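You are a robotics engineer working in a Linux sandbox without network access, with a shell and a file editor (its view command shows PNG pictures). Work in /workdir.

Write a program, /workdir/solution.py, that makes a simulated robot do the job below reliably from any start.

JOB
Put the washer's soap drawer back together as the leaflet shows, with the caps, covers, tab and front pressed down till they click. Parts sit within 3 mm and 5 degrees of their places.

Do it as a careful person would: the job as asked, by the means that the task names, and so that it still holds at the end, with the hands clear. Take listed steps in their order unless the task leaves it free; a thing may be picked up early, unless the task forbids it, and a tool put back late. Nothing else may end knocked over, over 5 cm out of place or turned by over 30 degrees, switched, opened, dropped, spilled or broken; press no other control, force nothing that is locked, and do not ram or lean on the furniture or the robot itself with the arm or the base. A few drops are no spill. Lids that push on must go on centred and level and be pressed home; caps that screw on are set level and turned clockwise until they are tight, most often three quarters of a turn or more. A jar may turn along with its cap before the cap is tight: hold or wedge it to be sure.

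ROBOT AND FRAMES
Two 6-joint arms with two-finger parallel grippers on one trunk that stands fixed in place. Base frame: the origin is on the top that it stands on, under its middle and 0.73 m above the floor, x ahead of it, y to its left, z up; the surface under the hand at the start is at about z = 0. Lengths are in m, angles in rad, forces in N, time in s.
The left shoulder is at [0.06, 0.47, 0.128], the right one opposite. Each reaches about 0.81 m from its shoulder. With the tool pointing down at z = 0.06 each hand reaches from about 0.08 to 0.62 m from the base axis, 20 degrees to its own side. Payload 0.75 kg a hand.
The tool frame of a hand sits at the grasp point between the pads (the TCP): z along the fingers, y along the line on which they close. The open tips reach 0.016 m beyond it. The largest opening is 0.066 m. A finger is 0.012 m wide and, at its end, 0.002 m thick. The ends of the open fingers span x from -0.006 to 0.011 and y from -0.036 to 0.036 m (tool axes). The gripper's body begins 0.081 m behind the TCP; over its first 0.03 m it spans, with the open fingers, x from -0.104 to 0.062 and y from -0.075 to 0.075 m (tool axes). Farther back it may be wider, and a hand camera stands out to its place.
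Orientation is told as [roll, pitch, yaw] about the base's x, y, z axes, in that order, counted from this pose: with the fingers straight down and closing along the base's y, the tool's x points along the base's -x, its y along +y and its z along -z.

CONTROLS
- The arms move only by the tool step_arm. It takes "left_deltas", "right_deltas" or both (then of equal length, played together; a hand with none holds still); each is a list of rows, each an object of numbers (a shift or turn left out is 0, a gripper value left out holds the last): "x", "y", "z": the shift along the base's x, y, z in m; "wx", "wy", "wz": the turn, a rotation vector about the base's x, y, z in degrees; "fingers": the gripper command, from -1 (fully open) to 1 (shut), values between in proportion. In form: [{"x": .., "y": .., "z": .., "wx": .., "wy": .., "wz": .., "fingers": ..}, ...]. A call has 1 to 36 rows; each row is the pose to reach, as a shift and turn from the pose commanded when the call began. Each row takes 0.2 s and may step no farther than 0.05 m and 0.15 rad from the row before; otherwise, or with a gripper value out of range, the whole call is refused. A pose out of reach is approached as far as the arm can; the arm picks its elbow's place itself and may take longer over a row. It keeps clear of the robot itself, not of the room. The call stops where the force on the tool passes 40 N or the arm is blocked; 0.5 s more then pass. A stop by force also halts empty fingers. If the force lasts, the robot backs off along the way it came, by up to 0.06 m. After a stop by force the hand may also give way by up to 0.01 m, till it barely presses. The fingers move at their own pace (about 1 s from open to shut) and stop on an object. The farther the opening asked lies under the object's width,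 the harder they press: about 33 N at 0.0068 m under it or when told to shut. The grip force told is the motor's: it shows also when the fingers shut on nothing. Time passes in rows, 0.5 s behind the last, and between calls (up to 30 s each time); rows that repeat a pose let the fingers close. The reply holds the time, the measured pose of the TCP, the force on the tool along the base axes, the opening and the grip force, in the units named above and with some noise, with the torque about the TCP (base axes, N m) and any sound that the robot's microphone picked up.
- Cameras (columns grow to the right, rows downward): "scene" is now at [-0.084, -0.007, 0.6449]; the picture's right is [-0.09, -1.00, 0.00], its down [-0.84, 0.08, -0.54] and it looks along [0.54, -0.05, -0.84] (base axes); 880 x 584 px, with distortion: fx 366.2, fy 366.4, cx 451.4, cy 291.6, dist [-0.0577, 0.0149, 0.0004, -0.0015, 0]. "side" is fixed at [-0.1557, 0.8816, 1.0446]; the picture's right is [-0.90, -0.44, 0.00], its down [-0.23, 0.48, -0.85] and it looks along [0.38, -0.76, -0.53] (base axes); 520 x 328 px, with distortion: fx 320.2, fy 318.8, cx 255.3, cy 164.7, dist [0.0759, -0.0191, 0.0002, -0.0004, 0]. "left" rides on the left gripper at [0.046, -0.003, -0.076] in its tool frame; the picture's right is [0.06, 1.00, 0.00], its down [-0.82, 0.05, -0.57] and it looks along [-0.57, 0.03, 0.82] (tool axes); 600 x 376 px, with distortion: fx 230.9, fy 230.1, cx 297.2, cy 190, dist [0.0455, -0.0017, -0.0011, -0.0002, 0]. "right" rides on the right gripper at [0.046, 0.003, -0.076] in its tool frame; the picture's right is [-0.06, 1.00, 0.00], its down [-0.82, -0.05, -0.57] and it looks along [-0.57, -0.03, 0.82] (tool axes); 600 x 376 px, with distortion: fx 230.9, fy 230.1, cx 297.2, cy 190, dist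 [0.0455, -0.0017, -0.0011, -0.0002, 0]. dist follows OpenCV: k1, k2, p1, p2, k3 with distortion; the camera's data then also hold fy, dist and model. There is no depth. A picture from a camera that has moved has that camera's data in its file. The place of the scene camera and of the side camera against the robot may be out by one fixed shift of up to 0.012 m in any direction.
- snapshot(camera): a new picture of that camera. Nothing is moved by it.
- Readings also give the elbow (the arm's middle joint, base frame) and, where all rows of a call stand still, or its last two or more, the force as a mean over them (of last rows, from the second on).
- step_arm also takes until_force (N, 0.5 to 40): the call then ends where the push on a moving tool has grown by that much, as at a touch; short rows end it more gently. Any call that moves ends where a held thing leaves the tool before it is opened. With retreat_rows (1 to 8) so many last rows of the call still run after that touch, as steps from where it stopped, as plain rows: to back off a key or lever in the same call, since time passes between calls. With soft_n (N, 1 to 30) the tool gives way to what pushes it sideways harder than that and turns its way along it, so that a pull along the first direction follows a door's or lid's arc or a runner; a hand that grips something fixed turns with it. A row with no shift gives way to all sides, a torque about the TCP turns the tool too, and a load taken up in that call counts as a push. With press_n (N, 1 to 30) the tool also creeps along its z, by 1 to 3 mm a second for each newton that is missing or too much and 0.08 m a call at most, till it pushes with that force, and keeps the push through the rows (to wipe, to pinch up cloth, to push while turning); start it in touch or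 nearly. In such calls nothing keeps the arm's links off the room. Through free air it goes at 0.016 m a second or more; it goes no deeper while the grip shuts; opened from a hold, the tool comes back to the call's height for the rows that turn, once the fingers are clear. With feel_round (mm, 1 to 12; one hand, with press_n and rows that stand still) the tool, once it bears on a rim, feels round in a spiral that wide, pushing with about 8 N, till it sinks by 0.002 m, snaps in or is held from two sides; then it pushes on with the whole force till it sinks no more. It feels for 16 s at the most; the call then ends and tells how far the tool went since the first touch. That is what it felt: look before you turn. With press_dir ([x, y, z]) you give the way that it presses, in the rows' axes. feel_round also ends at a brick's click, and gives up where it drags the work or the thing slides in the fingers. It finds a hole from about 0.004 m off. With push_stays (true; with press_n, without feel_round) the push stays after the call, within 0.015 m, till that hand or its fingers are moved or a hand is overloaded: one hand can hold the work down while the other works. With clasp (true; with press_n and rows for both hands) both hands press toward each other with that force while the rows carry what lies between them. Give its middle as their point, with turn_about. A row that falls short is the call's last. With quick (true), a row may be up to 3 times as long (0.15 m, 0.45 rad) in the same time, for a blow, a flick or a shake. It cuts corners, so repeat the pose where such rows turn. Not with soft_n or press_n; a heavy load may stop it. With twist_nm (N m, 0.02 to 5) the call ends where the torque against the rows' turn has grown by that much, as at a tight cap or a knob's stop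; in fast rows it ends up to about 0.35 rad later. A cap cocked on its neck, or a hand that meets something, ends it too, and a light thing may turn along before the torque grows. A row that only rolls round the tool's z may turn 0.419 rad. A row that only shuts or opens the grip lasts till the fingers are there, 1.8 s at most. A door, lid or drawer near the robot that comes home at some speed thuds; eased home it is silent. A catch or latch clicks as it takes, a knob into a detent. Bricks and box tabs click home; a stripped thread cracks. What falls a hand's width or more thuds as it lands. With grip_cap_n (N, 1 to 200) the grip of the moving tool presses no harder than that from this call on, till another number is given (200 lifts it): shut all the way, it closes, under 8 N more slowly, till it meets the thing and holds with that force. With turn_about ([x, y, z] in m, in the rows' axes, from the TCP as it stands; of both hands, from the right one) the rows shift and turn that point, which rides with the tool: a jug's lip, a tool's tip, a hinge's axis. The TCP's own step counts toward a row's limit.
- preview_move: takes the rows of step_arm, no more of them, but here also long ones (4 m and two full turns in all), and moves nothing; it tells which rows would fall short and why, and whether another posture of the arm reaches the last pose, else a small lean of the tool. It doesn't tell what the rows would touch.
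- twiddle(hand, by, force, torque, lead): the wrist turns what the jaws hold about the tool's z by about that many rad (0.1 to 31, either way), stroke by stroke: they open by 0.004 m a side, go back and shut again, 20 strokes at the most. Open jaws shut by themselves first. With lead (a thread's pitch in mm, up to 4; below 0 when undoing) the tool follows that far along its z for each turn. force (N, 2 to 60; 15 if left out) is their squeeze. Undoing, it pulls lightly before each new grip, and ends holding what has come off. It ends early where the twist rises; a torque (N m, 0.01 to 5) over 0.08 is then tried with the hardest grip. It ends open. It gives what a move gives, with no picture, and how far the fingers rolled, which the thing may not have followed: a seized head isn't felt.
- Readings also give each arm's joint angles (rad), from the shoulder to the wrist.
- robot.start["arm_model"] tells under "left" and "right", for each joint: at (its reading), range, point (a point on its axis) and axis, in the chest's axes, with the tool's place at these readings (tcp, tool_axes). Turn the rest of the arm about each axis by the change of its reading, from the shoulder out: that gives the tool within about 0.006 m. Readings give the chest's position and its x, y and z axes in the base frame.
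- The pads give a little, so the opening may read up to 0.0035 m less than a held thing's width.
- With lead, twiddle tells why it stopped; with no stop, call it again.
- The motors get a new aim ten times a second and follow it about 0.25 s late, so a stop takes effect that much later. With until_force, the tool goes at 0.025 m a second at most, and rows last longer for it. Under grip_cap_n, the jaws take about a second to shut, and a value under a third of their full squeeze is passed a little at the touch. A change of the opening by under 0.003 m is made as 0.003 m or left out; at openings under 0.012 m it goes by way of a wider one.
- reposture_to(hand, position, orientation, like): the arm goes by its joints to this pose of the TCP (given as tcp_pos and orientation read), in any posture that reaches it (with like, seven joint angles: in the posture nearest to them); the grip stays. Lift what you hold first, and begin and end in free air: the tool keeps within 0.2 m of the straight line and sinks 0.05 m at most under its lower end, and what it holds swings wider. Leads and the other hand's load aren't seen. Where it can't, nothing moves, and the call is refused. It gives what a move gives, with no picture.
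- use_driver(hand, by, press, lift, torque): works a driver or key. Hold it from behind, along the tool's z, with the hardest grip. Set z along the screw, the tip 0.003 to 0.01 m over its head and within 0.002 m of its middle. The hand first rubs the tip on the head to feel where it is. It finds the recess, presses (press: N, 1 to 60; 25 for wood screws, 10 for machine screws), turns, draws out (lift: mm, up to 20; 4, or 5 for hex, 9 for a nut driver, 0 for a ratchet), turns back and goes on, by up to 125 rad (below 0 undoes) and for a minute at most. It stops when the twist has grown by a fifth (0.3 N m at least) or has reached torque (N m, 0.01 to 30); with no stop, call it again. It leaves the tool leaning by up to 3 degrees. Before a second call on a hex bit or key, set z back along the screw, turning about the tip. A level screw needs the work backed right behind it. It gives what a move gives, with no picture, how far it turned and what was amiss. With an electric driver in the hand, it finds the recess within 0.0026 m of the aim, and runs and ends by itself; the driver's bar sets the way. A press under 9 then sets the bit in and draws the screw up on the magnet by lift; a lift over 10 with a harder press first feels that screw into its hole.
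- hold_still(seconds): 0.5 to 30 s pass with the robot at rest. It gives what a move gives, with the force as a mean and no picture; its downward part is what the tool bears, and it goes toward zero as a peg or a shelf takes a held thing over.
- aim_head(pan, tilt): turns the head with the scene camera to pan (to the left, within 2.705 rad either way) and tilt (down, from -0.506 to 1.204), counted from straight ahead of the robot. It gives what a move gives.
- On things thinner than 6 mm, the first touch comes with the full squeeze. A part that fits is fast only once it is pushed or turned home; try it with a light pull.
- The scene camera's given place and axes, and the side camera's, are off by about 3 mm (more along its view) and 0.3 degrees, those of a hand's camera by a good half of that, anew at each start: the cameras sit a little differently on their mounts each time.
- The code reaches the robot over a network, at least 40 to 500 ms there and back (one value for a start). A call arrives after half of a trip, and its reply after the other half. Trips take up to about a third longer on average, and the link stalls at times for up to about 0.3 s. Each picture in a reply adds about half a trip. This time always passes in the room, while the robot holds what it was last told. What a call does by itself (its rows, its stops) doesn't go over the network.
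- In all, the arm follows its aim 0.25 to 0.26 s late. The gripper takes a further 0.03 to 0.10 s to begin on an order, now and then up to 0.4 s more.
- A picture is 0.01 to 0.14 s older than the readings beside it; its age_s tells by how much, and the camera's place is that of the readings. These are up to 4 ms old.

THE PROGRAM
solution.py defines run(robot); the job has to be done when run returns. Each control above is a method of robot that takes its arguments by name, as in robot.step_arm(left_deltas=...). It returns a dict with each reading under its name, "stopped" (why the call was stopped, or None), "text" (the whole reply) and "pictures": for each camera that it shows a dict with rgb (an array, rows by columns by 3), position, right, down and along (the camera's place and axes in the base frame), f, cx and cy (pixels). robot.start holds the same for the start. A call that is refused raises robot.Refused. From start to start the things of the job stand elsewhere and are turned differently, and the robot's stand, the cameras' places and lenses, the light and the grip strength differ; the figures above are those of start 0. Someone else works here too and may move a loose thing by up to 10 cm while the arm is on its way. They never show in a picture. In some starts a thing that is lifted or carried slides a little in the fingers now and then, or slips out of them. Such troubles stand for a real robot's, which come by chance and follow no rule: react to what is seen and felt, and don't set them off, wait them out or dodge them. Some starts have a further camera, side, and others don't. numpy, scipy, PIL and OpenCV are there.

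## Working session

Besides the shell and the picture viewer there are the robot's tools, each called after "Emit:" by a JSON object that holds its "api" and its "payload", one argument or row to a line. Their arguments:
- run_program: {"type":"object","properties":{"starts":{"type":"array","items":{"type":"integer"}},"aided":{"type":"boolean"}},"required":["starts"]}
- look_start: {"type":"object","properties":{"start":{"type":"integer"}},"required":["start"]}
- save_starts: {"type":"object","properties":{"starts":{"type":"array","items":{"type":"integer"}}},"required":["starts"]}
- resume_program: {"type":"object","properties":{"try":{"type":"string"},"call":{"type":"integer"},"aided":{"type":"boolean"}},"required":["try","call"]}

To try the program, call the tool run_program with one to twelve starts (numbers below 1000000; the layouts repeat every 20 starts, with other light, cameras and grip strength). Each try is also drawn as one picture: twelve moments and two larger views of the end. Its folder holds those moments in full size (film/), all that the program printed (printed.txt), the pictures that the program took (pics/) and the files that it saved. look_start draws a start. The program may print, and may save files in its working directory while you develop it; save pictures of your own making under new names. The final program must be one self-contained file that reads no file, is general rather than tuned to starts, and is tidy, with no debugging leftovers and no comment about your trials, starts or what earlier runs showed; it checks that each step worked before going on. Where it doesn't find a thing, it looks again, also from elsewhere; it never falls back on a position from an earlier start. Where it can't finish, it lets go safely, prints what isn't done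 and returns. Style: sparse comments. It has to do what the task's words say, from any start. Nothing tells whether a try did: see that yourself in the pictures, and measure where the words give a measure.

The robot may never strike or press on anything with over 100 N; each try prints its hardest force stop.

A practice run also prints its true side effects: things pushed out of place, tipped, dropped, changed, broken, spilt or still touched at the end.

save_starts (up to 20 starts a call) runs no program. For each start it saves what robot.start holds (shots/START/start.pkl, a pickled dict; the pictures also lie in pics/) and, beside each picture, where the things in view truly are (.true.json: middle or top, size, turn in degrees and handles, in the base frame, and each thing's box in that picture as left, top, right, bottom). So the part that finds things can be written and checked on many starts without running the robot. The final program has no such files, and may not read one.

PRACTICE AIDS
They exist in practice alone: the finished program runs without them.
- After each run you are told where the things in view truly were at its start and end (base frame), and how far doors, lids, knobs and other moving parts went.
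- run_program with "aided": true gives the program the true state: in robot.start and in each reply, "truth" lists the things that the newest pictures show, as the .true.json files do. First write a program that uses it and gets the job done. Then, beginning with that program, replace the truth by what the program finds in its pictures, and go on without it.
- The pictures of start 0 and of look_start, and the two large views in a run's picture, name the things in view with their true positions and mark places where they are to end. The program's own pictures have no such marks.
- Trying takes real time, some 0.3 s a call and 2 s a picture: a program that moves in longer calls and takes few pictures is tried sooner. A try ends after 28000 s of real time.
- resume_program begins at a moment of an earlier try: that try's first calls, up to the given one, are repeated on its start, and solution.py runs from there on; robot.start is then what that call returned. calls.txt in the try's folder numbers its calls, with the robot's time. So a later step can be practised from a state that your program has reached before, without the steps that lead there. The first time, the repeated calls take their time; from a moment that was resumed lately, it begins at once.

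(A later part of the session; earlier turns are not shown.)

```bash
cd /workdir; python3 -c "
import json
for s in range(20):
    d=json.load(open(f'shots/{s}/pics/000_scene.true.json'))
    print('---',s)
    for t in sorted(d['things'],key=lambda t:t['name']): print('  ',t['name'],t['centre'],t['size'],t['yaw'],t['tilt'],t['foot_top_z'], {k:v for k,v in t.items() if k not in ('name','centre','size','yaw','tilt','foot_top_z','box')} or '')
" | head -330; python3 -c "
import cv2, scipy, numpy; print(cv2.__version__, scipy.__version__, numpy.__version__)
import importlib
for m in ['matplotlib','torch','sklearn','skimage','numba','mujoco']:
    try: importlib.import_module(m); print(m,'ok')
    except Exception as e: print(m,'no')
"
```

```text
--- 0
   bleach cover [0.429, 0.263, 0.021] [0.059, 0.1, 0.026] -80.0 0 [0.008, 0.034] 
   drawer front panel [0.539, -0.375, 0.013] [0.2, 0.025, 0.082] -91.0 90 [0.0, 0.025] 
   flow gate [0.393, -0.38, 0.044] [0.056, 0.012, 0.072] -90.0 3 [0.008, 0.08] 
   flow gate [0.346, -0.38, 0.044] [0.056, 0.012, 0.072] -90.0 3 [0.008, 0.08] 
   liquid soap cup [0.325, -0.265, 0.045] [0.056, 0.095, 0.074] -90.0 0 [0.008, 0.082] 
   long siphon cap [0.287, 0.251, 0.029] [0.02, 0.02, 0.042] -88.0 0 [0.008, 0.05] 
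   long siphon cap [0.289, 0.191, 0.029] [0.02, 0.02, 0.042] -88.0 0 [0.008, 0.05] 
   release tab [0.288, -0.38, 0.024] [0.028, 0.042, 0.028] -90.0 0 [0.01, 0.038] 
   ribbed drying mat [0.37, -0.325, 0.012] [0.22, 0.22, 0.024] -90.0 0 [0.0, 0.024] 
   short siphon cap [0.291, 0.131, 0.026] [0.018, 0.018, 0.036] -88.0 0 [0.008, 0.044] 
   small drying mat [0.367, 0.194, 0.004] [0.2, 0.22, 0.008] -88.0 0 [0.0, 0.008] 
   soap drawer leaflet [0.616, -0.023, 0.133] [0.42, 0.193, 0.265] -93.0 0 [0.0, 0.265] 
   soap drawer tub [0.375, -0.065, 0.029] [0.184, 0.232, 0.058] -90.0 0 [0.0, 0.058] 
   softener cover [0.403, 0.147, 0.021] [0.059, 0.13, 0.026] -88.0 0 [0.008, 0.034] 
--- 1
   bleach cover [0.405, 0.233, 0.021] [0.059, 0.1, 0.026] -90.0 0 [0.008, 0.034] 
   drawer front panel [0.447, -0.305, 0.049] [0.2, 0.025, 0.082] -81.0 0 [0.008, 0.09] 
   flow gate [0.395, -0.368, 0.044] [0.056, 0.012, 0.072] -81.0 3 [0.008, 0.08] 
   flow gate [0.348, -0.375, 0.044] [0.056, 0.012, 0.072] -81.0 3 [0.008, 0.08] 
   liquid soap cup [0.31, -0.265, 0.045] [0.056, 0.095, 0.074] -81.0 0 [0.008, 0.082] 
   long siphon cap [0.292, 0.245, 0.029] [0.02, 0.02, 0.042] -90.0 0 [0.008, 0.05] 
   long siphon cap [0.292, 0.185, 0.029] [0.02, 0.02, 0.042] -90.0 0 [0.008, 0.05] 
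   release tab [0.291, -0.384, 0.024] [0.028, 0.042, 0.028] -81.0 0 [0.01, 0.038] 
   ribbed drying mat [0.364, -0.317, 0.012] [0.22, 0.22, 0.024] -81.0 0 [0.0, 0.024] 
   short siphon cap [0.292, 0.125, 0.026] [0.018, 0.018, 0.036] -90.0 0 [0.008, 0.044] 
   small drying mat [0.37, 0.185, 0.004] [0.2, 0.22, 0.008] -90.0 0 [0.0, 0.008] 
   soap drawer leaflet [0.618, -0.099, 0.133] [0.42, 0.193, 0.265] -93.0 0 [0.0, 0.265] 
   soap drawer tub [0.375, -0.065, 0.029] [0.184, 0.232, 0.058] -90.0 0 [0.0, 0.058] 
   softener cover [0.405, 0.137, 0.021] [0.059, 0.13, 0.026] -90.0 0 [0.008, 0.034] 
--- 2
   bleach cover [0.405, 0.233, 0.021] [0.059, 0.1, 0.026] -90.0 0 [0.008, 0.034] 
   drawer front panel [0.454, -0.325, 0.049] [0.2, 0.025, 0.082] -90.0 0 [0.008, 0.09] 
   flow gate [0.393, -0.38, 0.044] [0.056, 0.012, 0.072] -90.0 3 [0.008, 0.08] 
   flow gate [0.346, -0.38, 0.044] [0.056, 0.012, 0.072] -90.0 3 [0.008, 0.08] 
   liquid soap cup [0.325, -0.265, 0.045] [0.056, 0.095, 0.074] -90.0 0 [0.008, 0.082] 
   long siphon cap [0.292, 0.245, 0.029] [0.02, 0.02, 0.042] -90.0 0 [0.008, 0.05] 
   long siphon cap [0.292, 0.185, 0.029] [0.02, 0.02, 0.042] -90.0 0 [0.008, 0.05] 
   release tab [0.288, -0.38, 0.024] [0.028, 0.042, 0.028] -90.0 0 [0.01, 0.038] 
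   ribbed drying mat [0.37, -0.325, 0.012] [0.22, 0.22, 0.024] -90.0 0 [0.0, 0.024] 
   short siphon cap [0.292, 0.125, 0.026] [0.018, 0.018, 0.036] -90.0 0 [0.008, 0.044] 
   small drying mat [0.37, 0.185, 0.004] [0.2, 0.22, 0.008] -90.0 0 [0.0, 0.008] 
   soap drawer leaflet [0.619, -0.005, 0.133] [0.42, 0.193, 0.265] -94.0 0 [0.0, 0.265] 
   soap drawer tub [0.375, -0.065, 0.029] [0.184, 0.232, 0.058] -90.0 0 [0.0, 0.058] 
   softener cover [0.405, 0.137, 0.021] [0.059, 0.13, 0.026] -90.0 0 [0.008, 0.034] 
--- 3
   bleach cover [0.4, 0.231, 0.021] [0.059, 0.1, 0.026] -88.0 0 [0.008, 0.034] 
   drawer front panel [0.456, -0.325, 0.049] [0.2, 0.025, 0.082] -91.0 0 [0.008, 0.09] 
   flow gate [0.394, -0.38, 0.044] [0.056, 0.012, 0.072] -91.0 3 [0.008, 0.08] 
   flow gate [0.347, -0.379, 0.044] [0.056, 0.012, 0.072] -91.0 3 [0.008, 0.08] 
   liquid soap cup [0.327, -0.264, 0.045] [0.056, 0.095, 0.074] -91.0 0 [0.008, 0.082] 
   long siphon cap [0.287, 0.238, 0.029] [0.02, 0.02, 0.042] -88.0 0 [0.008, 0.05] 
   long siphon cap [0.289, 0.178, 0.029] [0.02, 0.02, 0.042] -88.0 0 [0.008, 0.05] 
   release tab [0.289, -0.379, 0.024] [0.028, 0.042, 0.028] -91.0 0 [0.01, 0.038] 
   ribbed drying mat [0.371, -0.325, 0.012] [0.22, 0.22, 0.024] -91.0 0 [0.0, 0.024] 
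   short siphon cap [0.292, 0.118, 0.026] [0.018, 0.018, 0.036] -88.0 0 [0.008, 0.044] 
   small drying mat [0.367, 0.181, 0.004] [0.2, 0.22, 0.008] -88.0 0 [0.0, 0.008] 
   soap drawer leaflet [0.629, -0.081, 0.133] [0.42, 0.193, 0.265] -93.0 0 [0.0, 0.265] 
   soap drawer tub [0.375, -0.065, 0.029] [0.184, 0.232, 0.058] -90.0 0 [0.0, 0.058] 
   softener cover [0.404, 0.135, 0.021] [0.059, 0.13, 0.026] -88.0 0 [0.008, 0.034] 
--- 4
   bleach cover [0.405, 0.233, 0.021] [0.059, 0.1, 0.026] -90.0 0 [0.008, 0.034] 
   drawer front panel [0.454, -0.325, 0.049] [0.2, 0.025, 0.082] -90.0 0 [0.008, 0.09] 
   flow gate [0.393, -0.38, 0.044] [0.056, 0.012, 0.072] -90.0 3 [0.008, 0.08] 
   flow gate [0.346, -0.38, 0.044] [0.056, 0.012, 0.072] -90.0 3 [0.008, 0.08] 
   liquid soap cup [0.325, -0.265, 0.045] [0.056, 0.095, 0.074] -90.0 0 [0.008, 0.082] 
   long siphon cap [0.301, 0.234, 0.018] [0.02, 0.02, 0.042] -16.0 90 [0.008, 0.028] 
   long siphon cap [0.292, 0.185, 0.029] [0.02, 0.02, 0.042] -90.0 0 [0.008, 0.05] 
   release tab [0.288, -0.38, 0.024] [0.028, 0.042, 0.028] -90.0 0 [0.01, 0.038] 
   ribbed drying mat [0.37, -0.325, 0.012] [0.22, 0.22, 0.024] -90.0 0 [0.0, 0.024] 
   short siphon cap [0.292, 0.125, 0.026] [0.018, 0.018, 0.036] -90.0 0 [0.008, 0.044] 
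   small drying mat [0.37, 0.185, 0.004] [0.2, 0.22, 0.008] -90.0 0 [0.0, 0.008] 
   soap drawer leaflet [0.627, -0.089, 0.133] [0.42, 0.193, 0.265] -87.0 0 [0.0, 0.265] 
   soap drawer tub [0.375, -0.065, 0.029] [0.184, 0.232, 0.058] -90.0 0 [0.0, 0.058] 
   softener cover [0.405, 0.137, 0.021] [0.059, 0.13, 0.026] -90.0 0 [0.008, 0.034] 
--- 5
   bleach cover [0.354, 0.231, 0.021] [0.059, 0.1, 0.026] -92.0 0 [0.008, 0.034] 
   drawer front panel [0.426, -0.328, 0.049] [0.2, 0.025, 0.082] -84.0 0 [0.008, 0.09] 
   flow gate [0.345, -0.369, 0.044] [0.056, 0.012, 0.072] -83.0 3 [0.008, 0.08] 
   flow gate [0.298, -0.374, 0.044] [0.056, 0.012, 0.072] -83.0 3 [0.008, 0.08] 
   liquid soap cup [0.263, -0.263, 0.045] [0.056, 0.095, 0.074] -83.0 0 [0.008, 0.082] 
   long siphon cap [0.242, 0.246, 0.029] [0.02, 0.02, 0.042] -92.0 0 [0.008, 0.05] 
   long siphon cap [0.24, 0.186, 0.029] [0.02, 0.02, 0.042] -92.0 0 [0.008, 0.05] 
   release tab [0.24, -0.381, 0.024] [0.028, 0.042, 0.028] -83.0 0 [0.01, 0.038] 
   ribbed drying mat [0.315, -0.317, 0.012] [0.22, 0.22, 0.024] -83.0 0 [0.0, 0.024] 
   short siphon cap [0.238, 0.126, 0.026] [0.018, 0.018, 0.036] -92.0 0 [0.008, 0.044] 
   small drying mat [0.318, 0.184, 0.004] [0.2, 0.22, 0.008] -92.0 0 [0.0, 0.008] 
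   soap drawer leaflet [0.571, -0.095, 0.133] [0.42, 0.193, 0.265] -87.0 0 [0.0, 0.265] 
   soap drawer tub [0.325, -0.065, 0.029] [0.184, 0.232, 0.058] -90.0 0 [0.0, 0.058] 
   softener cover [0.352, 0.135, 0.021] [0.059, 0.13, 0.026] -92.0 0 [0.008, 0.034] 
--- 6
   bleach cover [0.402, 0.226, 0.021] [0.059, 0.1, 0.026] -92.0 0 [0.008, 0.034] 
   drawer front panel [0.456, -0.316, 0.049] [0.2, 0.025, 0.082] -86.0 0 [0.008, 0.09] 
   flow gate [0.398, -0.375, 0.044] [0.056, 0.012, 0.072] -86.0 3 [0.008, 0.08] 
   flow gate [0.351, -0.378, 0.044] [0.056, 0.012, 0.072] -86.0 3 [0.008, 0.08] 
   liquid soap cup [0.323, -0.265, 0.045] [0.056, 0.095, 0.074] -86.0 0 [0.008, 0.082] 
   long siphon cap [0.29, 0.241, 0.029] [0.02, 0.02, 0.042] -92.0 0 [0.008, 0.05] 
   long siphon cap [0.288, 0.181, 0.029] [0.02, 0.02, 0.042] -92.0 0 [0.008, 0.05] 
   release tab [0.293, -0.382, 0.024] [0.028, 0.042, 0.028] -86.0 0 [0.01, 0.038] 
   ribbed drying mat [0.371, -0.322, 0.012] [0.22, 0.22, 0.024] -86.0 0 [0.0, 0.024] 
   short siphon cap [0.286, 0.121, 0.026] [0.018, 0.018, 0.036] -92.0 0 [0.008, 0.044] 
   small drying mat [0.366, 0.179, 0.004] [0.2, 0.22, 0.008] -92.0 0 [0.0, 0.008] 
   soap drawer leaflet [0.636, -0.082, 0.133] [0.42, 0.193, 0.265] -91.0 0 [0.0, 0.265] 
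   soap drawer tub [0.375, -0.065, 0.029] [0.184, 0.232, 0.058] -90.0 0 [0.0, 0.058] 
   softener cover [0.4, 0.13, 0.021] [0.059, 0.13, 0.026] -92.0 0 [0.008, 0.034] 
--- 7
   bleach cover [0.405, 0.233, 0.021] [0.059, 0.1, 0.026] -90.0 0 [0.008, 0.034] 
   drawer front panel [0.454, -0.325, 0.049] [0.2, 0.025, 0.082] -90.0 0 [0.008, 0.09] 
   flow gate [0.393, -0.38, 0.044] [0.056, 0.012, 0.072] -90.0 3 [0.008, 0.08] 
   flow gate [0.346, -0.38, 0.044] [0.056, 0.012, 0.072] -90.0 3 [0.008, 0.08] 
   liquid soap cup [0.325, -0.265, 0.045] [0.056, 0.095, 0.074] -90.0 0 [0.008, 0.082] 
   long siphon cap [0.292, 0.245, 0.029] [0.02, 0.02, 0.042] -90.0 0 [0.008, 0.05] 
   long siphon cap [0.292, 0.185, 0.029] [0.02, 0.02, 0.042] -90.0 0 [0.008, 0.05] 
   release tab [0.288, -0.38, 0.024] [0.028, 0.042, 0.028] -90.0 0 [0.01, 0.038] 
   ribbed drying mat [0.37, -0.325, 0.012] [0.22, 0.22, 0.024] -90.0 0 [0.0, 0.024] 
   short siphon cap [0.292, 0.125, 0.026] [0.018, 0.018, 0.036] -90.0 0 [0.008, 0.044] 
   small drying mat [0.37, 0.185, 0.004] [0.2, 0.22, 0.008] -90.0 0 [0.0, 0.008] 
   soap drawer leaflet [0.618, -0.081, 0.133] [0.42, 0.193, 0.265] -91.0 0 [0.0, 0.265] 
   soap drawer tub [0.375, -0.065, 0.029] [0.184, 0.232, 0.058] -90.0 0 [0.0, 0.058] 
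   softener cover [0.405, 0.137, 0.021] [0.059, 0.13, 0.026] -90.0 0 [0.008, 0.034] 
--- 8
   bleach cover [0.405, 0.233, 0.021] [0.059, 0.1, 0.026] -90.0 0 [0.008, 0.034] 
   drawer front panel [0.519, -0.277, 0.036] [0.2, 0.025, 0.082] 105.0 62 [0.0, 0.072] 
   flow gate [0.393, -0.38, 0.044] [0.056, 0.012, 0.072] -90.0 3 [0.008, 0.08] 
   flow gate [0.346, -0.38, 0.044] [0.056, 0.012, 0.072] -90.0 3 [0.008, 0.08] 
   liquid soap cup [0.325, -0.265, 0.045] [0.056, 0.095, 0.074] -90.0 0 [0.008, 0.082] 
   long siphon cap [0.292, 0.245, 0.029] [0.02, 0.02, 0.042] -90.0 0 [0.008, 0.05] 
   long siphon cap [0.292, 0.185, 0.029] [0.02, 0.02, 0.042] -90.0 0 [0.008, 0.05] 
   release tab [0.288, -0.38, 0.024] [0.028, 0.042, 0.028] -90.0 0 [0.01, 0.038] 
   ribbed drying mat [0.37, -0.325, 0.012] [0.22, 0.22, 0.024] -90.0 0 [0.0, 0.024] 
   short siphon cap [0.292, 0.125, 0.026] [0.018, 0.018, 0.036] -90.0 0 [0.008, 0.044] 
   small drying mat [0.37, 0.185, 0.004] [0.2, 0.22, 0.008] -90.0 0 [0.0, 0.008] 
   soap drawer leaflet [0.636, -0.065, 0.133] [0.42, 0.193, 0.265] -90.0 0 [0.0, 0.265] 
   soap drawer tub [0.375, -0.065, 0.029] [0.184, 0.232, 0.058] -90.0 0 [0.0, 0.058] 
   softener cover [0.405, 0.137, 0.021] [0.059, 0.13, 0.026] -90.0 0 [0.008, 0.034] 
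--- 9
   bleach cover [0.399, 0.226, 0.021] [0.059, 0.1, 0.026] -90.0 0 [0.008, 0.034] 
   drawer front panel [0.454, -0.325, 0.049] [0.2, 0.025, 0.082] -90.0 0 [0.008, 0.09] 
   flow gate [0.393, -0.38, 0.044] [0.056, 0.012, 0.072] -90.0 3 [0.008, 0.08] 
   flow gate [0.346, -0.38, 0.044] [0.056, 0.012, 0.072] -90.0 3 [0.008, 0.08] 
   liquid soap cup [0.325, -0.265, 0.045] [0.056, 0.095, 0.074] -90.0 0 [0.008, 0.082] 
   long siphon cap [0.286, 0.239, 0.029] [0.02, 0.02, 0.042] -90.0 0 [0.008, 0.05] 
   long siphon cap [0.286, 0.179, 0.029] [0.02, 0.02, 0.042] -90.0 0 [0.008, 0.05] 
   release tab [0.288, -0.38, 0.024] [0.028, 0.042, 0.028] -90.0 0 [0.01, 0.038] 
   ribbed drying mat [0.37, -0.325, 0.012] [0.22, 0.22, 0.024] -90.0 0 [0.0, 0.024] 
   short siphon cap [0.285, 0.119, 0.026] [0.018, 0.018, 0.036] -90.0 0 [0.008, 0.044] 
   small drying mat [0.364, 0.178, 0.004] [0.2, 0.22, 0.008] -90.0 0 [0.0, 0.008] 
   soap drawer leaflet [0.617, -0.008, 0.133] [0.42, 0.193, 0.265] -91.0 0 [0.0, 0.265] 
   soap drawer tub [0.375, -0.065, 0.029] [0.184, 0.232, 0.058] -90.0 0 [0.0, 0.058] 
   softener cover [0.399, 0.13, 0.021] [0.059, 0.13, 0.026] -90.0 0 [0.008, 0.034] 
--- 10
   bleach cover [0.405, 0.233, 0.021] [0.059, 0.1, 0.026] -90.0 0 [0.008, 0.034] 
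   drawer front panel [0.452, -0.289, 0.049] [0.2, 0.025, 0.082] -89.0 0 [0.008, 0.09] 
   flow gate [0.396, -0.382, 0.044] [0.056, 0.012, 0.072] -89.0 3 [0.008, 0.08] 
   flow gate [0.349, -0.383, 0.044] [0.056, 0.012, 0.072] -89.0 3 [0.008, 0.08] 
   liquid soap cup [0.322, -0.269, 0.045] [0.056, 0.095, 0.074] -89.0 0 [0.008, 0.082] 
   long siphon cap [0.292, 0.245, 0.029] [0.02, 0.02, 0.042] -90.0 0 [0.008, 0.05] 
   long siphon cap [0.292, 0.185, 0.029] [0.02, 0.02, 0.042] -90.0 0 [0.008, 0.05] 
   release tab [0.287, -0.384, 0.024] [0.028, 0.042, 0.028] -89.0 0 [0.01, 0.038] 
   ribbed drying mat [0.368, -0.328, 0.012] [0.22, 0.22, 0.024] -89.0 0 [0.0, 0.024] 
   short siphon cap [0.292, 0.125, 0.026] [0.018, 0.018, 0.036] -90.0 0 [0.008, 0.044] 
   small drying mat [0.37, 0.185, 0.004] [0.2, 0.22, 0.008] -90.0 0 [0.0, 0.008] 
   soap drawer leaflet [0.609, -0.047, 0.133] [0.42, 0.193, 0.265] -89.0 0 [0.0, 0.265] 
   soap drawer tub [0.375, -0.065, 0.029] [0.184, 0.232, 0.058] -90.0 0 [0.0, 0.058] 
   softener cover [0.405, 0.137, 0.021] [0.059, 0.13, 0.026] -90.0 0 [0.008, 0.034] 
--- 11
   bleach cover [0.405, 0.233, 0.021] [0.059, 0.1, 0.026] -90.0 0 [0.008, 0.034] 
   drawer front panel [0.449, -0.308, 0.049] [0.2, 0.025, 0.082] -86.0 0 [0.008, 0.09] 
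   flow gate [0.391, -0.367, 0.044] [0.056, 0.012, 0.072] -86.0 3 [0.008, 0.08] 
   flow gate [0.345, -0.371, 0.044] [0.056, 0.012, 0.072] -86.0 3 [0.008, 0.08] 
   liquid soap cup [0.315, -0.258, 0.045] [0.056, 0.095, 0.074] -86.0 0 [0.008, 0.082] 
   long siphon cap [0.292, 0.245, 0.029] [0.02, 0.02, 0.042] -90.0 0 [0.008, 0.05] 
   long siphon cap [0.292, 0.185, 0.029] [0.02, 0.02, 0.042] -90.0 0 [0.008, 0.05] 
   release tab [0.287, -0.375, 0.024] [0.028, 0.042, 0.028] -86.0 0 [0.01, 0.038] 
   ribbed drying mat [0.364, -0.314, 0.012] [0.22, 0.22, 0.024] -86.0 0 [0.0, 0.024] 
   short siphon cap [0.292, 0.125, 0.026] [0.018, 0.018, 0.036] -90.0 0 [0.008, 0.044] 
   small drying mat [0.37, 0.185, 0.004] [0.2, 0.22, 0.008] -90.0 0 [0.0, 0.008] 
   soap drawer leaflet [0.625, -0.027, 0.133] [0.42, 0.193, 0.265] -87.0 0 [0.0, 0.265] 
   soap drawer tub [0.375, -0.065, 0.029] [0.184, 0.232, 0.058] -90.0 0 [0.0, 0.058] 
   softener cover [0.405, 0.137, 0.021] [0.059, 0.13, 0.026] -90.0 0 [0.008, 0.034] 
--- 12
   bleach cover [0.405, 0.233, 0.021] [0.059, 0.1, 0.026] -90.0 0 [0.008, 0.034] 
   drawer front panel [0.454, -0.325, 0.049] [0.2, 0.025, 0.082] -90.0 0 [0.008, 0.09] 
   flow gate [0.393, -0.38, 0.044] [0.056, 0.012, 0.072] -90.0 3 [0.008, 0.08] 
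   flow gate [0.346, -0.38, 0.044] [0.056, 0.012, 0.072] -90.0 3 [0.008, 0.08] 
   liquid soap cup [0.325, -0.265, 0.045] [0.056, 0.095, 0.074] -90.0 0 [0.008, 0.082] 
   long siphon cap [0.292, 0.245, 0.029] [0.02, 0.02, 0.042] -90.0 0 [0.008, 0.05] 
   long siphon cap [0.292, 0.185, 0.029] [0.02, 0.02, 0.042] -90.0 0 [0.008, 0.05] 
   release tab [0.288, -0.38, 0.024] [0.028, 0.042, 0.028] -90.0 0 [0.01, 0.038] 
   ribbed drying mat [0.37, -0.325, 0.012] [0.22, 0.22, 0.024] -90.0 0 [0.0, 0.024] 
   short siphon cap [0.292, 0.125, 0.026] [0.018, 0.018, 0.036] -90.0 0 [0.008, 0.044] 
   small drying mat [0.37, 0.185, 0.004] [0.2, 0.22, 0.008] -90.0 0 [0.0, 0.008] 
   soap drawer leaflet [0.627, -0.035, 0.133] [0.42, 0.193, 0.265] -86.0 0 [0.0, 0.265] 
   soap drawer tub [0.375, -0.065, 0.029] [0.184, 0.232, 0.058] -90.0 0 [0.0, 0.058] 
   softener cover [0.405, 0.137, 0.021] [0.059, 0.13, 0.026] -90.0 0 [0.008, 0.034] 
--- 13
   bleach cover [0.405, 0.233, 0.021] [0.059, 0.1, 0.026] -90.0 0 [0.008, 0.034] 
   drawer front panel [0.454, -0.325, 0.049] [0.2, 0.025, 0.082] -90.0 0 [0.008, 0.09] 
   flow gate [0.393, -0.38, 0.044] [0.056, 0.012, 0.072] -90.0 3 [0.008, 0.08] 
   flow gate [0.346, -0.38, 0.044] [0.056, 0.012, 0.072] -90.0 3 [0.008, 0.08] 
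   liquid soap cup [0.325, -0.265, 0.045] [0.056, 0.095, 0.074] -90.0 0 [0.008, 0.082] 
   long siphon cap [0.285, 0.265, 0.018] [0.02, 0.02, 0.042] -153.0 90 [0.008, 0.028] 
   long siphon cap [0.292, 0.185, 0.029] [0.02, 0.02, 0.042] -90.0 0 [0.008, 0.05] 
   release tab [0.288, -0.38, 0.024] [0.028, 0.042, 0.028] -90.0 0 [0.01, 0.038] 
   ribbed drying mat [0.37, -0.325, 0.012] [0.22, 0.22, 0.024] -90.0 0 [0.0, 0.024] 
   short siphon cap [0.292, 0.125, 0.026] [0.018, 0.018, 0.036] -90.0 0 [0.008, 0.044] 
   small drying mat [0.37, 0.185, 0.004] [0.2, 0.22, 0.008] -90.0 0 [0.0, 0.008] 
   soap drawer leaflet [0.62, -0.025, 0.133] [0.42, 0.193, 0.265] -93.0 0 [0.0, 0.265] 
   soap drawer tub [0.375, -0.065, 0.029] [0.184, 0.232, 0.058] -90.0 0 [0.0, 0.058] 
   softener cover [0.405, 0.137, 0.021] [0.059, 0.13, 0.026] -90.0 0 [0.008, 0.034] 
--- 14
   bleach cover [0.405, 0.233, 0.021] [0.059, 0.1, 0.026] -90.0 0 [0.008, 0.034] 
   drawer front panel [0.454, -0.325, 0.049] [0.2, 0.025, 0.082] -90.0 0 [0.008, 0.09] 
   flow gate [0.393, -0.38, 0.044] [0.056, 0.012, 0.072] -90.0 3 [0.008, 0.08] 
   flow gate [0.346, -0.38, 0.044] [0.056, 0.012, 0.072] -90.0 3 [0.008, 0.08] 
   liquid soap cup [0.325, -0.265, 0.045] [0.056, 0.095, 0.074] -90.0 0 [0.008, 0.082] 
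   long siphon cap [0.292, 0.245, 0.029] [0.02, 0.02, 0.042] -90.0 0 [0.008, 0.05] 
   long siphon cap [0.292, 0.185, 0.029] [0.02, 0.02, 0.042] -90.0 0 [0.008, 0.05] 
   release tab [0.288, -0.38, 0.024] [0.028, 0.042, 0.028] -90.0 0 [0.01, 0.038] 
   ribbed drying mat [0.37, -0.325, 0.012] [0.22, 0.22, 0.024] -90.0 0 [0.0, 0.024] 
   short siphon cap [0.292, 0.125, 0.026] [0.018, 0.018, 0.036] -90.0 0 [0.008, 0.044] 
   small drying mat [0.37, 0.185, 0.004] [0.2, 0.22, 0.008] -90.0 0 [0.0, 0.008] 
   soap drawer leaflet [0.618, -0.132, 0.133] [0.42, 0.193, 0.265] -93.0 0 [0.0, 0.265] 
   soap drawer tub [0.375, -0.065, 0.029] [0.184, 0.232, 0.058] -90.0 0 [0.0, 0.058] 
   softener cover [0.405, 0.137, 0.021] [0.059, 0.13, 0.026] -90.0 0 [0.008, 0.034] 
--- 15
   bleach cover [0.405, 0.233, 0.021] [0.059, 0.1, 0.026] -90.0 0 [0.008, 0.034] 
   drawer front panel [0.449, -0.302, 0.049] [0.2, 0.025, 0.082] -82.0 0 [0.008, 0.09] 
   flow gate [0.396, -0.365, 0.044] [0.056, 0.012, 0.072] -82.0 3 [0.008, 0.08] 
   flow gate [0.35, -0.372, 0.044] [0.056, 0.012, 0.072] -82.0 3 [0.008, 0.08] 
   liquid soap cup [0.313, -0.261, 0.045] [0.056, 0.095, 0.074] -82.0 0 [0.008, 0.082] 
   long siphon cap [0.292, 0.245, 0.029] [0.02, 0.02, 0.042] -90.0 0 [0.008, 0.05] 
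   long siphon cap [0.292, 0.185, 0.029] [0.02, 0.02, 0.042] -90.0 0 [0.008, 0.05] 
   release tab [0.292, -0.38, 0.024] [0.028, 0.042, 0.028] -82.0 0 [0.01, 0.038] 
   ribbed drying mat [0.365, -0.314, 0.012] [0.22, 0.22, 0.024] -82.0 0 [0.0, 0.024] 
   short siphon cap [0.292, 0.125, 0.026] [0.018, 0.018, 0.036] -90.0 0 [0.008, 0.044] 
   small drying mat [0.37, 0.185, 0.004] [0.2, 0.22, 0.008] -90.0 0 [0.0, 0.008] 
   soap drawer leaflet [0.621, -0.068, 0.133] [0.42, 0.193, 0.265] -92.0 0 [0.0, 0.265] 
   soap drawer tub [0.375, -0.065, 0.029] [0.184, 0.232, 0.058] -90.0 0 [0.0, 0.058] 
   softener cover [0.405, 0.137, 0.021] [0.059, 0.13, 0.026] -90.0 0 [0.008, 0.034] 
--- 16
   bleach cover [0.405, 0.233, 0.021] [0.059, 0.1, 0.026] -90.0 0 [0.008, 0.034] 
   drawer front panel [0.454, -0.325, 0.049] [0.2, 0.025, 0.082] -90.0 0 [0.008, 0.09] 
   flow gate [0.393, -0.38, 0.044] [0.056, 0.012, 0.072] -90.0 3 [0.008, 0.08] 
   flow gate [0.346, -0.38, 0.044] [0.056, 0.012, 0.072] -90.0 3 [0.008, 0.08] 
   liquid soap cup [0.325, -0.265, 0.045] [0.056, 0.095, 0.074] -90.0 0 [0.008, 0.082] 
   long siphon cap [0.292, 0.245, 0.029] [0.02, 0.02, 0.042] -90.0 0 [0.008, 0.05] 
   long siphon cap [0.292, 0.185, 0.029] [0.02, 0.02, 0.042] -90.0 0 [0.008, 0.05] 
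   release tab [0.288, -0.38, 0.024] [0.028, 0.042, 0.028] -90.0 0 [0.01, 0.038] 
   ribbed drying mat [0.37, -0.325, 0.012] [0.22, 0.22, 0.024] -90.0 0 [0.0, 0.024] 
   short siphon cap [0.292, 0.125, 0.026] [0.018, 0.018, 0.036] -90.0 0 [0.008, 0.044] 
   small drying mat [0.37, 0.185, 0.004] [0.2, 0.22, 0.008] -90.0 0 [0.0, 0.008] 
   soap drawer leaflet [0.631, -0.095, 0.133] [0.42, 0.193, 0.265] -90.0 0 [0.0, 0.265] 
   soap drawer tub [0.375, -0.065, 0.029] [0.184, 0.232, 0.058] -90.0 0 [0.0, 0.058] 
   softener cover [0.405, 0.137, 0.021] [0.059, 0.13, 0.026] -90.0 0 [0.008, 0.034] 
--- 17
   bleach cover [0.405, 0.233, 0.021] [0.059, 0.1, 0.026] -90.0 0 [0.008, 0.034] 
   drawer front panel [0.454, -0.325, 0.049] [0.2, 0.025, 0.082] -90.0 0 [0.008, 0.09] 
   flow gate [0.393, -0.38, 0.044] [0.056, 0.012, 0.072] -90.0 3 [0.008, 0.08] 
   flow gate [0.346, -0.38, 0.044] [0.056, 0.012, 0.072] -90.0 3 [0.008, 0.08] 
   liquid soap cup [0.325, -0.265, 0.045] [0.056, 0.095, 0.074] -90.0 0 [0.008, 0.082] 
   long siphon cap [0.292, 0.245, 0.029] [0.02, 0.02, 0.042] -90.0 0 [0.008, 0.05] 
   long siphon cap [0.292, 0.185, 0.029] [0.02, 0.02, 0.042] -90.0 0 [0.008, 0.05] 
   release tab [0.288, -0.38, 0.024] [0.028, 0.042, 0.028] -90.0 0 [0.01, 0.038] 
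   ribbed drying mat [0.37, -0.325, 0.012] [0.22, 0.22, 0.024] -90.0 0 [0.0, 0.024] 
   short siphon cap [0.292, 0.125, 0.026] [0.018, 0.018, 0.036] -90.0 0 [0.008, 0.044] 
   small drying mat [0.37, 0.185, 0.004] [0.2, 0.22, 0.008] -90.0 0 [0.0, 0.008] 
   soap drawer leaflet [0.618, 0.023, 0.133] [0.42, 0.193, 0.265] -89.0 0 [0.0, 0.265] 
   soap drawer tub [0.375, -0.065, 0.029] [0.184, 0.232, 0.058] -90.0 0 [0.0, 0.058] 
   softener cover [0.405, 0.137, 0.021] [0.059, 0.13, 0.026] -90.0 0 [0.008, 0.034] 
--- 18
   bleach cover [0.405, 0.233, 0.021] [0.059, 0.1, 0.026] -90.0 0 [0.008, 0.034] 
   drawer front panel [0.454, -0.325, 0.049] [0.2, 0.025, 0.082] -90.0 0 [0.008, 0.09] 
   flow gate [0.393, -0.38, 0.044] [0.056, 0.012, 0.072] -90.0 3 [0.008, 0.08] 
   flow gate [0.346, -0.38, 0.044] [0.056, 0.012, 0.072] -90.0 3 [0.008, 0.08] 
   liquid soap cup [0.325, -0.265, 0.045] [0.056, 0.095, 0.074] -90.0 0 [0.008, 0.082] 
   long siphon cap [0.292, 0.245, 0.029] [0.02, 0.02, 0.042] -90.0 0 [0.008, 0.05] 
   long siphon cap [0.292, 0.185, 0.029] [0.02, 0.02, 0.042] -90.0 0 [0.008, 0.05] 
   release tab [0.288, -0.38, 0.024] [0.028, 0.042, 0.028] -90.0 0 [0.01, 0.038] 
   ribbed drying mat [0.37, -0.325, 0.012] [0.22, 0.22, 0.024] -90.0 0 [0.0, 0.024] 
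   short siphon cap [0.292, 0.125, 0.026] [0.018, 0.018, 0.036] -90.0 0 [0.008, 0.044] 
   small drying mat [0.37, 0.185, 0.004] [0.2, 0.22, 0.008] -90.0 0 [0.0, 0.008] 
   soap drawer leaflet [0.611, -0.013, 0.133] [0.42, 0.193, 0.265] -92.0 0 [0.0, 0.265] 
   soap drawer tub [0.375, -0.065, 0.029] [0.184, 0.232, 0.058] -90.0 0 [0.0, 0.058] 
   softener cover [0.405, 0.137, 0.021] [0.059, 0.13, 0.026] -90.0 0 [0.008, 0.034] 
--- 19
   bleach cover [0.405, 0.233, 0.021] [0.059, 0.1, 0.026] -90.0 0 [0.008, 0.034] 
   drawer front panel [0.452, -0.327, 0.049] [0.2, 0.025, 0.082] -87.0 0 [0.008, 0.09] 
   flow gate [0.393, -0.385, 0.044] [0.056, 0.012, 0.072] -87.0 3 [0.008, 0.08] 
   flow gate [0.346, -0.388, 0.044] [0.056, 0.012, 0.072] -87.0 3 [0.008, 0.08] 
   liquid soap cup [0.319, -0.274, 0.045] [0.056, 0.095, 0.074] -87.0 0 [0.008, 0.082] 
   long siphon cap [0.305, 0.238, 0.018] [0.02, 0.02, 0.042] 35.0 90 [0.008, 0.028] 
   long siphon cap [0.292, 0.185, 0.029] [0.02, 0.02, 0.042] -90.0 0 [0.008, 0.05] 
   release tab [0.288, -0.391, 0.024] [0.028, 0.042, 0.028] -87.0 0 [0.01, 0.038] 
   ribbed drying mat [0.367, -0.331, 0.012] [0.22, 0.22, 0.024] -87.0 0 [0.0, 0.024] 
   short siphon cap [0.292, 0.125, 0.026] [0.018, 0.018, 0.036] -90.0 0 [0.008, 0.044] 
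   small drying mat [0.37, 0.185, 0.004] [0.2, 0.22, 0.008] -90.0 0 [0.0, 0.008] 
   soap drawer leaflet [0.635, -0.037, 0.133] [0.42, 0.193, 0.265] -92.0 0 [0.0, 0.265] 
   soap drawer tub [0.375, -0.065, 0.029] [0.184, 0.232, 0.058] -90.0 0 [0.0, 0.058] 
   softener cover [0.405, 0.137, 0.021] [0.059, 0.13, 0.026] -90.0 0 [0.008, 0.034] 
4.12.0 1.16.1 2.3.5
matplotlib no
torch no
sklearn no
skimage no
numba no
mujoco ok
```

```bash
cd /workdir; mkdir -p v; python3 -c "
import cv2, numpy as np
for k in range(4):
    ims=[]
    for s in range(5*k,5*k+5):
        im=cv2.imread(f'shots/{s}/pics/000_scene.png')
        im=im[50:400,220:700].copy()
        cv2.putText(im,str(s),(5,25),0,0.9,(0,0,255),2)
        ims.append(im)
    ims.append(np.zeros_like(ims[0]))
    cv2.imwrite(f'v/m{k}.png',np.vstack([np.hstack(ims[:3]),np.hstack(ims[3:])]))
"
```

```text
(no output)
```

View /workdir/v/m0.png

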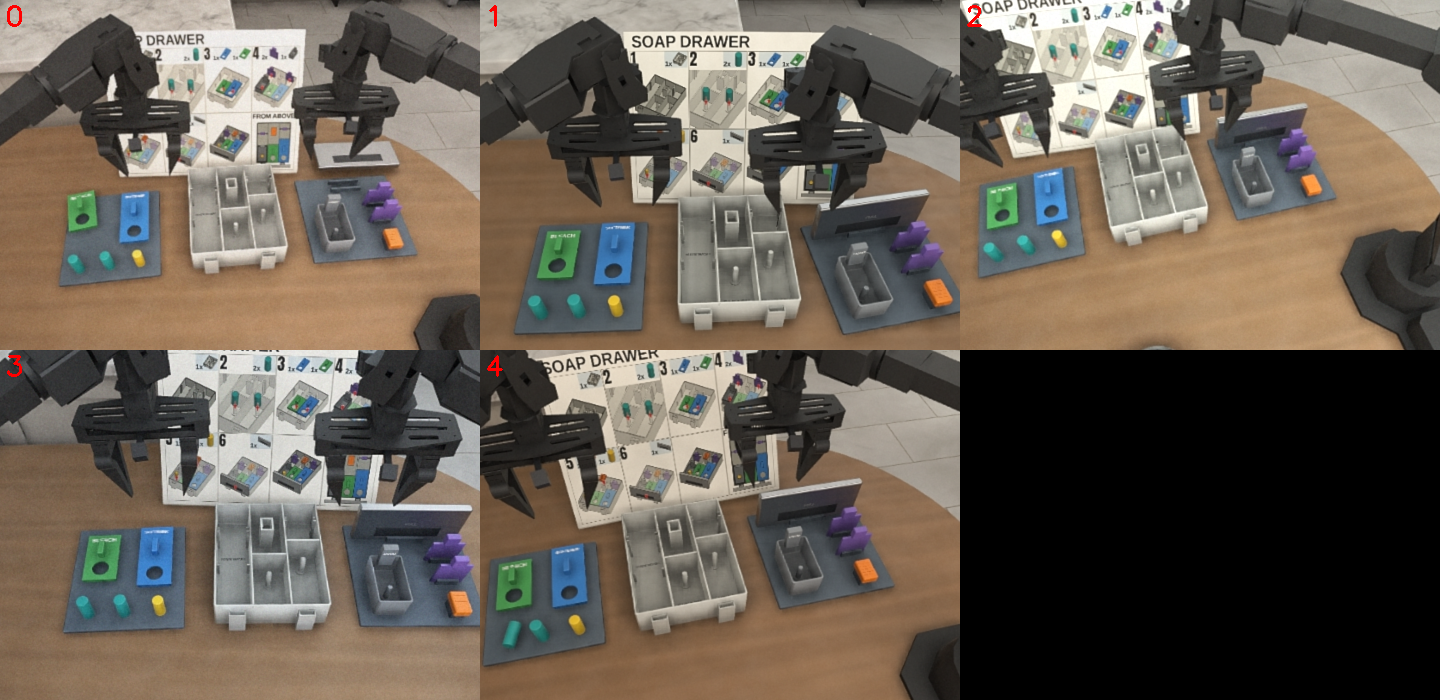

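View /workdir/v/m1.png

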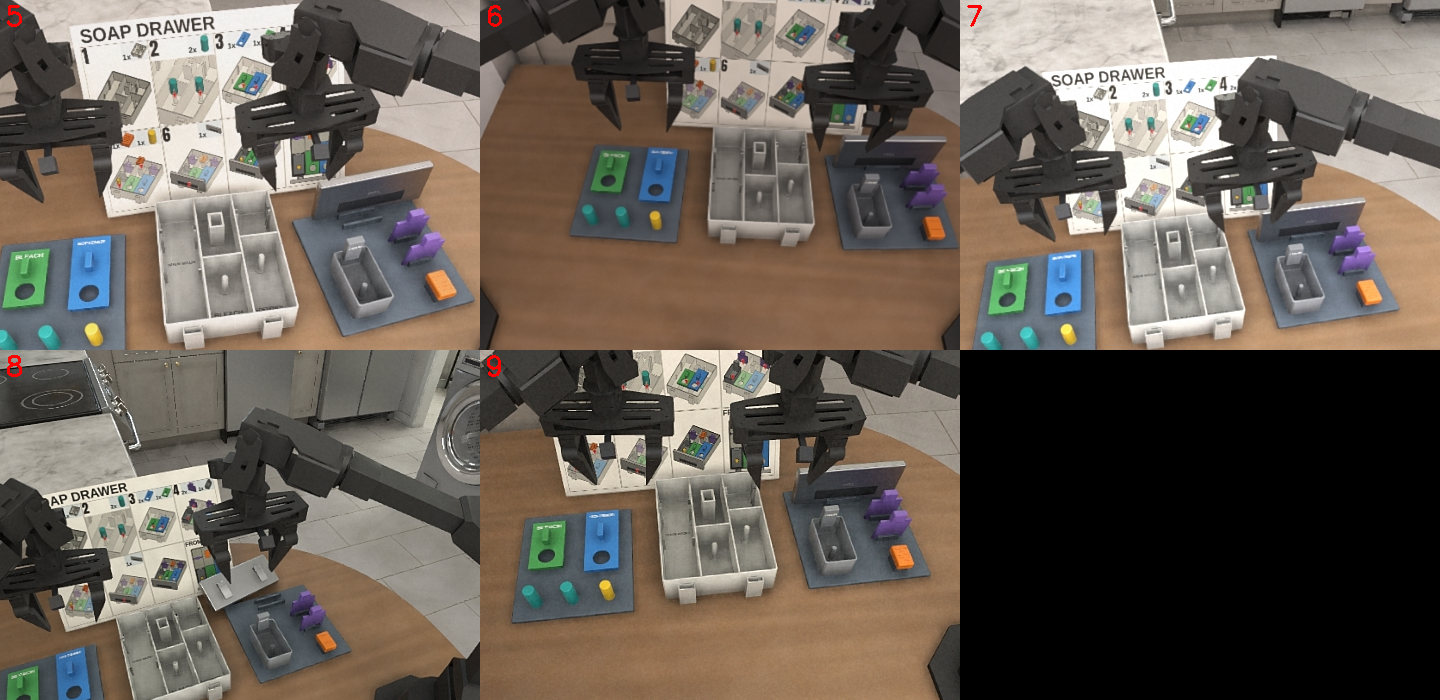

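View /workdir/v/m2.png

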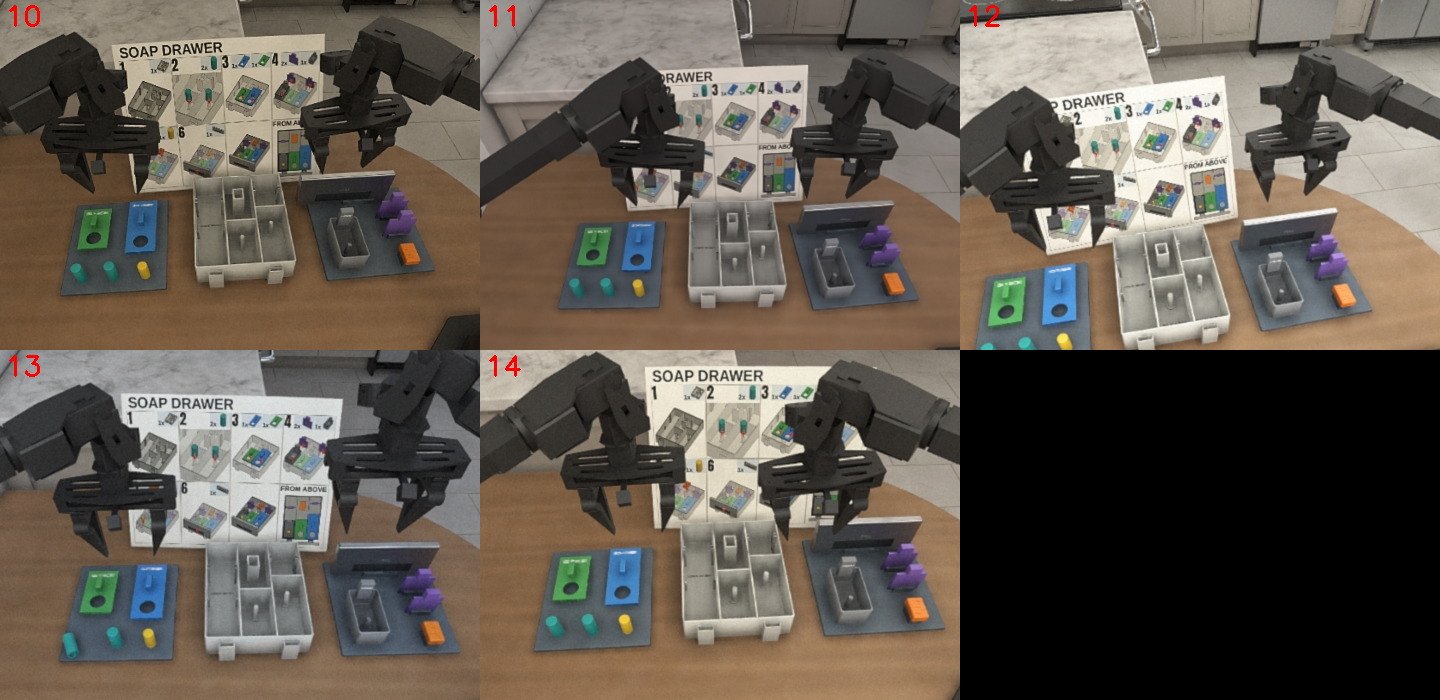

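View /workdir/v/m3.png

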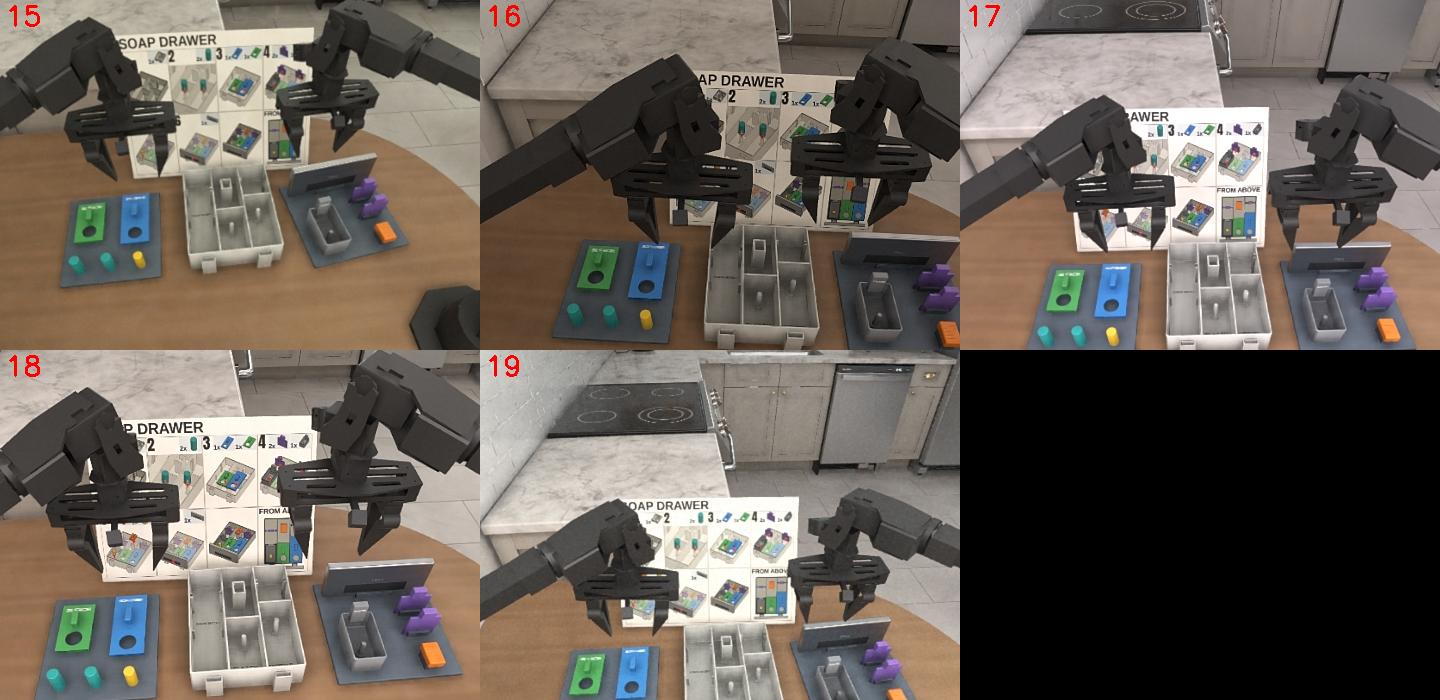

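```bash
cd /workdir; cat > solution.py <<'EOF'
import numpy as np, pickle, time, cv2
from scipy.spatial.transform import Rotation as Rot
R0=np.diag([-1.,1,-1])
def ori(rpy): return Rot.from_euler('xyz',rpy).as_matrix()@R0
def run(robot):
    st=robot.start
    print([k for k in dir(robot) if not k.startswith('_')])
    print(st.get('truth'))
    cmd={h:(np.array(st[h+'_tcp_pos']),ori(st[h+'_orientation'])) for h in('left','right')}
    log=[]
    def move(h,p,rpy,f=None):
        p0,Ra=cmd[h]; p=np.array(p); R=ori(np.radians(rpy))
        rv=Rot.from_matrix(R@Ra.T).as_rotvec()
        n=int(max(np.linalg.norm(p-p0)/0.03,np.linalg.norm(rv)/0.12))+1
        rows=[]
        for i in list(range(1,n+1))+[n,n]:
            d=(p-p0)*i/n; w=np.degrees(rv)*i/n
            r=dict(x=d[0],y=d[1],z=d[2],wx=w[0],wy=w[1],wz=w[2])
            if f is not None: r['fingers']=f
            rows.append({k:float(v) for k,v in r.items()})
        t=time.time()
        r=robot.step_arm(**{h+'_deltas':rows})
        print('wall',time.time()-t,list(r.get('pictures',{})))
        print('CMD',h,p,rpy); print(r['text'])
        cmd[h]=(p,R)
        return r
    def snap(c):
        r=robot.snapshot(camera=c); log.append((c,r)); 
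        return r
    move('left',[0.3,0.3,0.25],[0,0,0])
    move('right',[0.3,-0.35,0.25],[0,0,0])
    r=snap('scene'); print(r['text'], r.keys())
    move('right',[0.42,-0.08,0.20],[0,-25,0]); snap('right')
    move('right',[0.48,-0.08,0.16],[0,-25,0]); snap('right')
    move('right',[0.48,0.0,0.16],[0,-25,0]); snap('right')
    move('right',[0.48,-0.14,0.16],[0,-25,0]); snap('right')
    move('right',[0.32,-0.065,0.16],[0,0,0]); snap('right')
    move('right',[0.36,-0.065,0.14],[0,25,0]); snap('right')
    move('right',[0.28,-0.065,0.10],[0,0,0]); snap('right')
    move('right',[0.38,-0.065,0.10],[0,0,0]); snap('right')
    move('right',[0.44,-0.065,0.10],[0,0,0]); snap('right')
    move('right',[0.32,-0.32,0.15],[0,0,0]); snap('right')
    pickle.dump(log,open('log.pkl','wb'))
EOF
```

```text
(no output)
```

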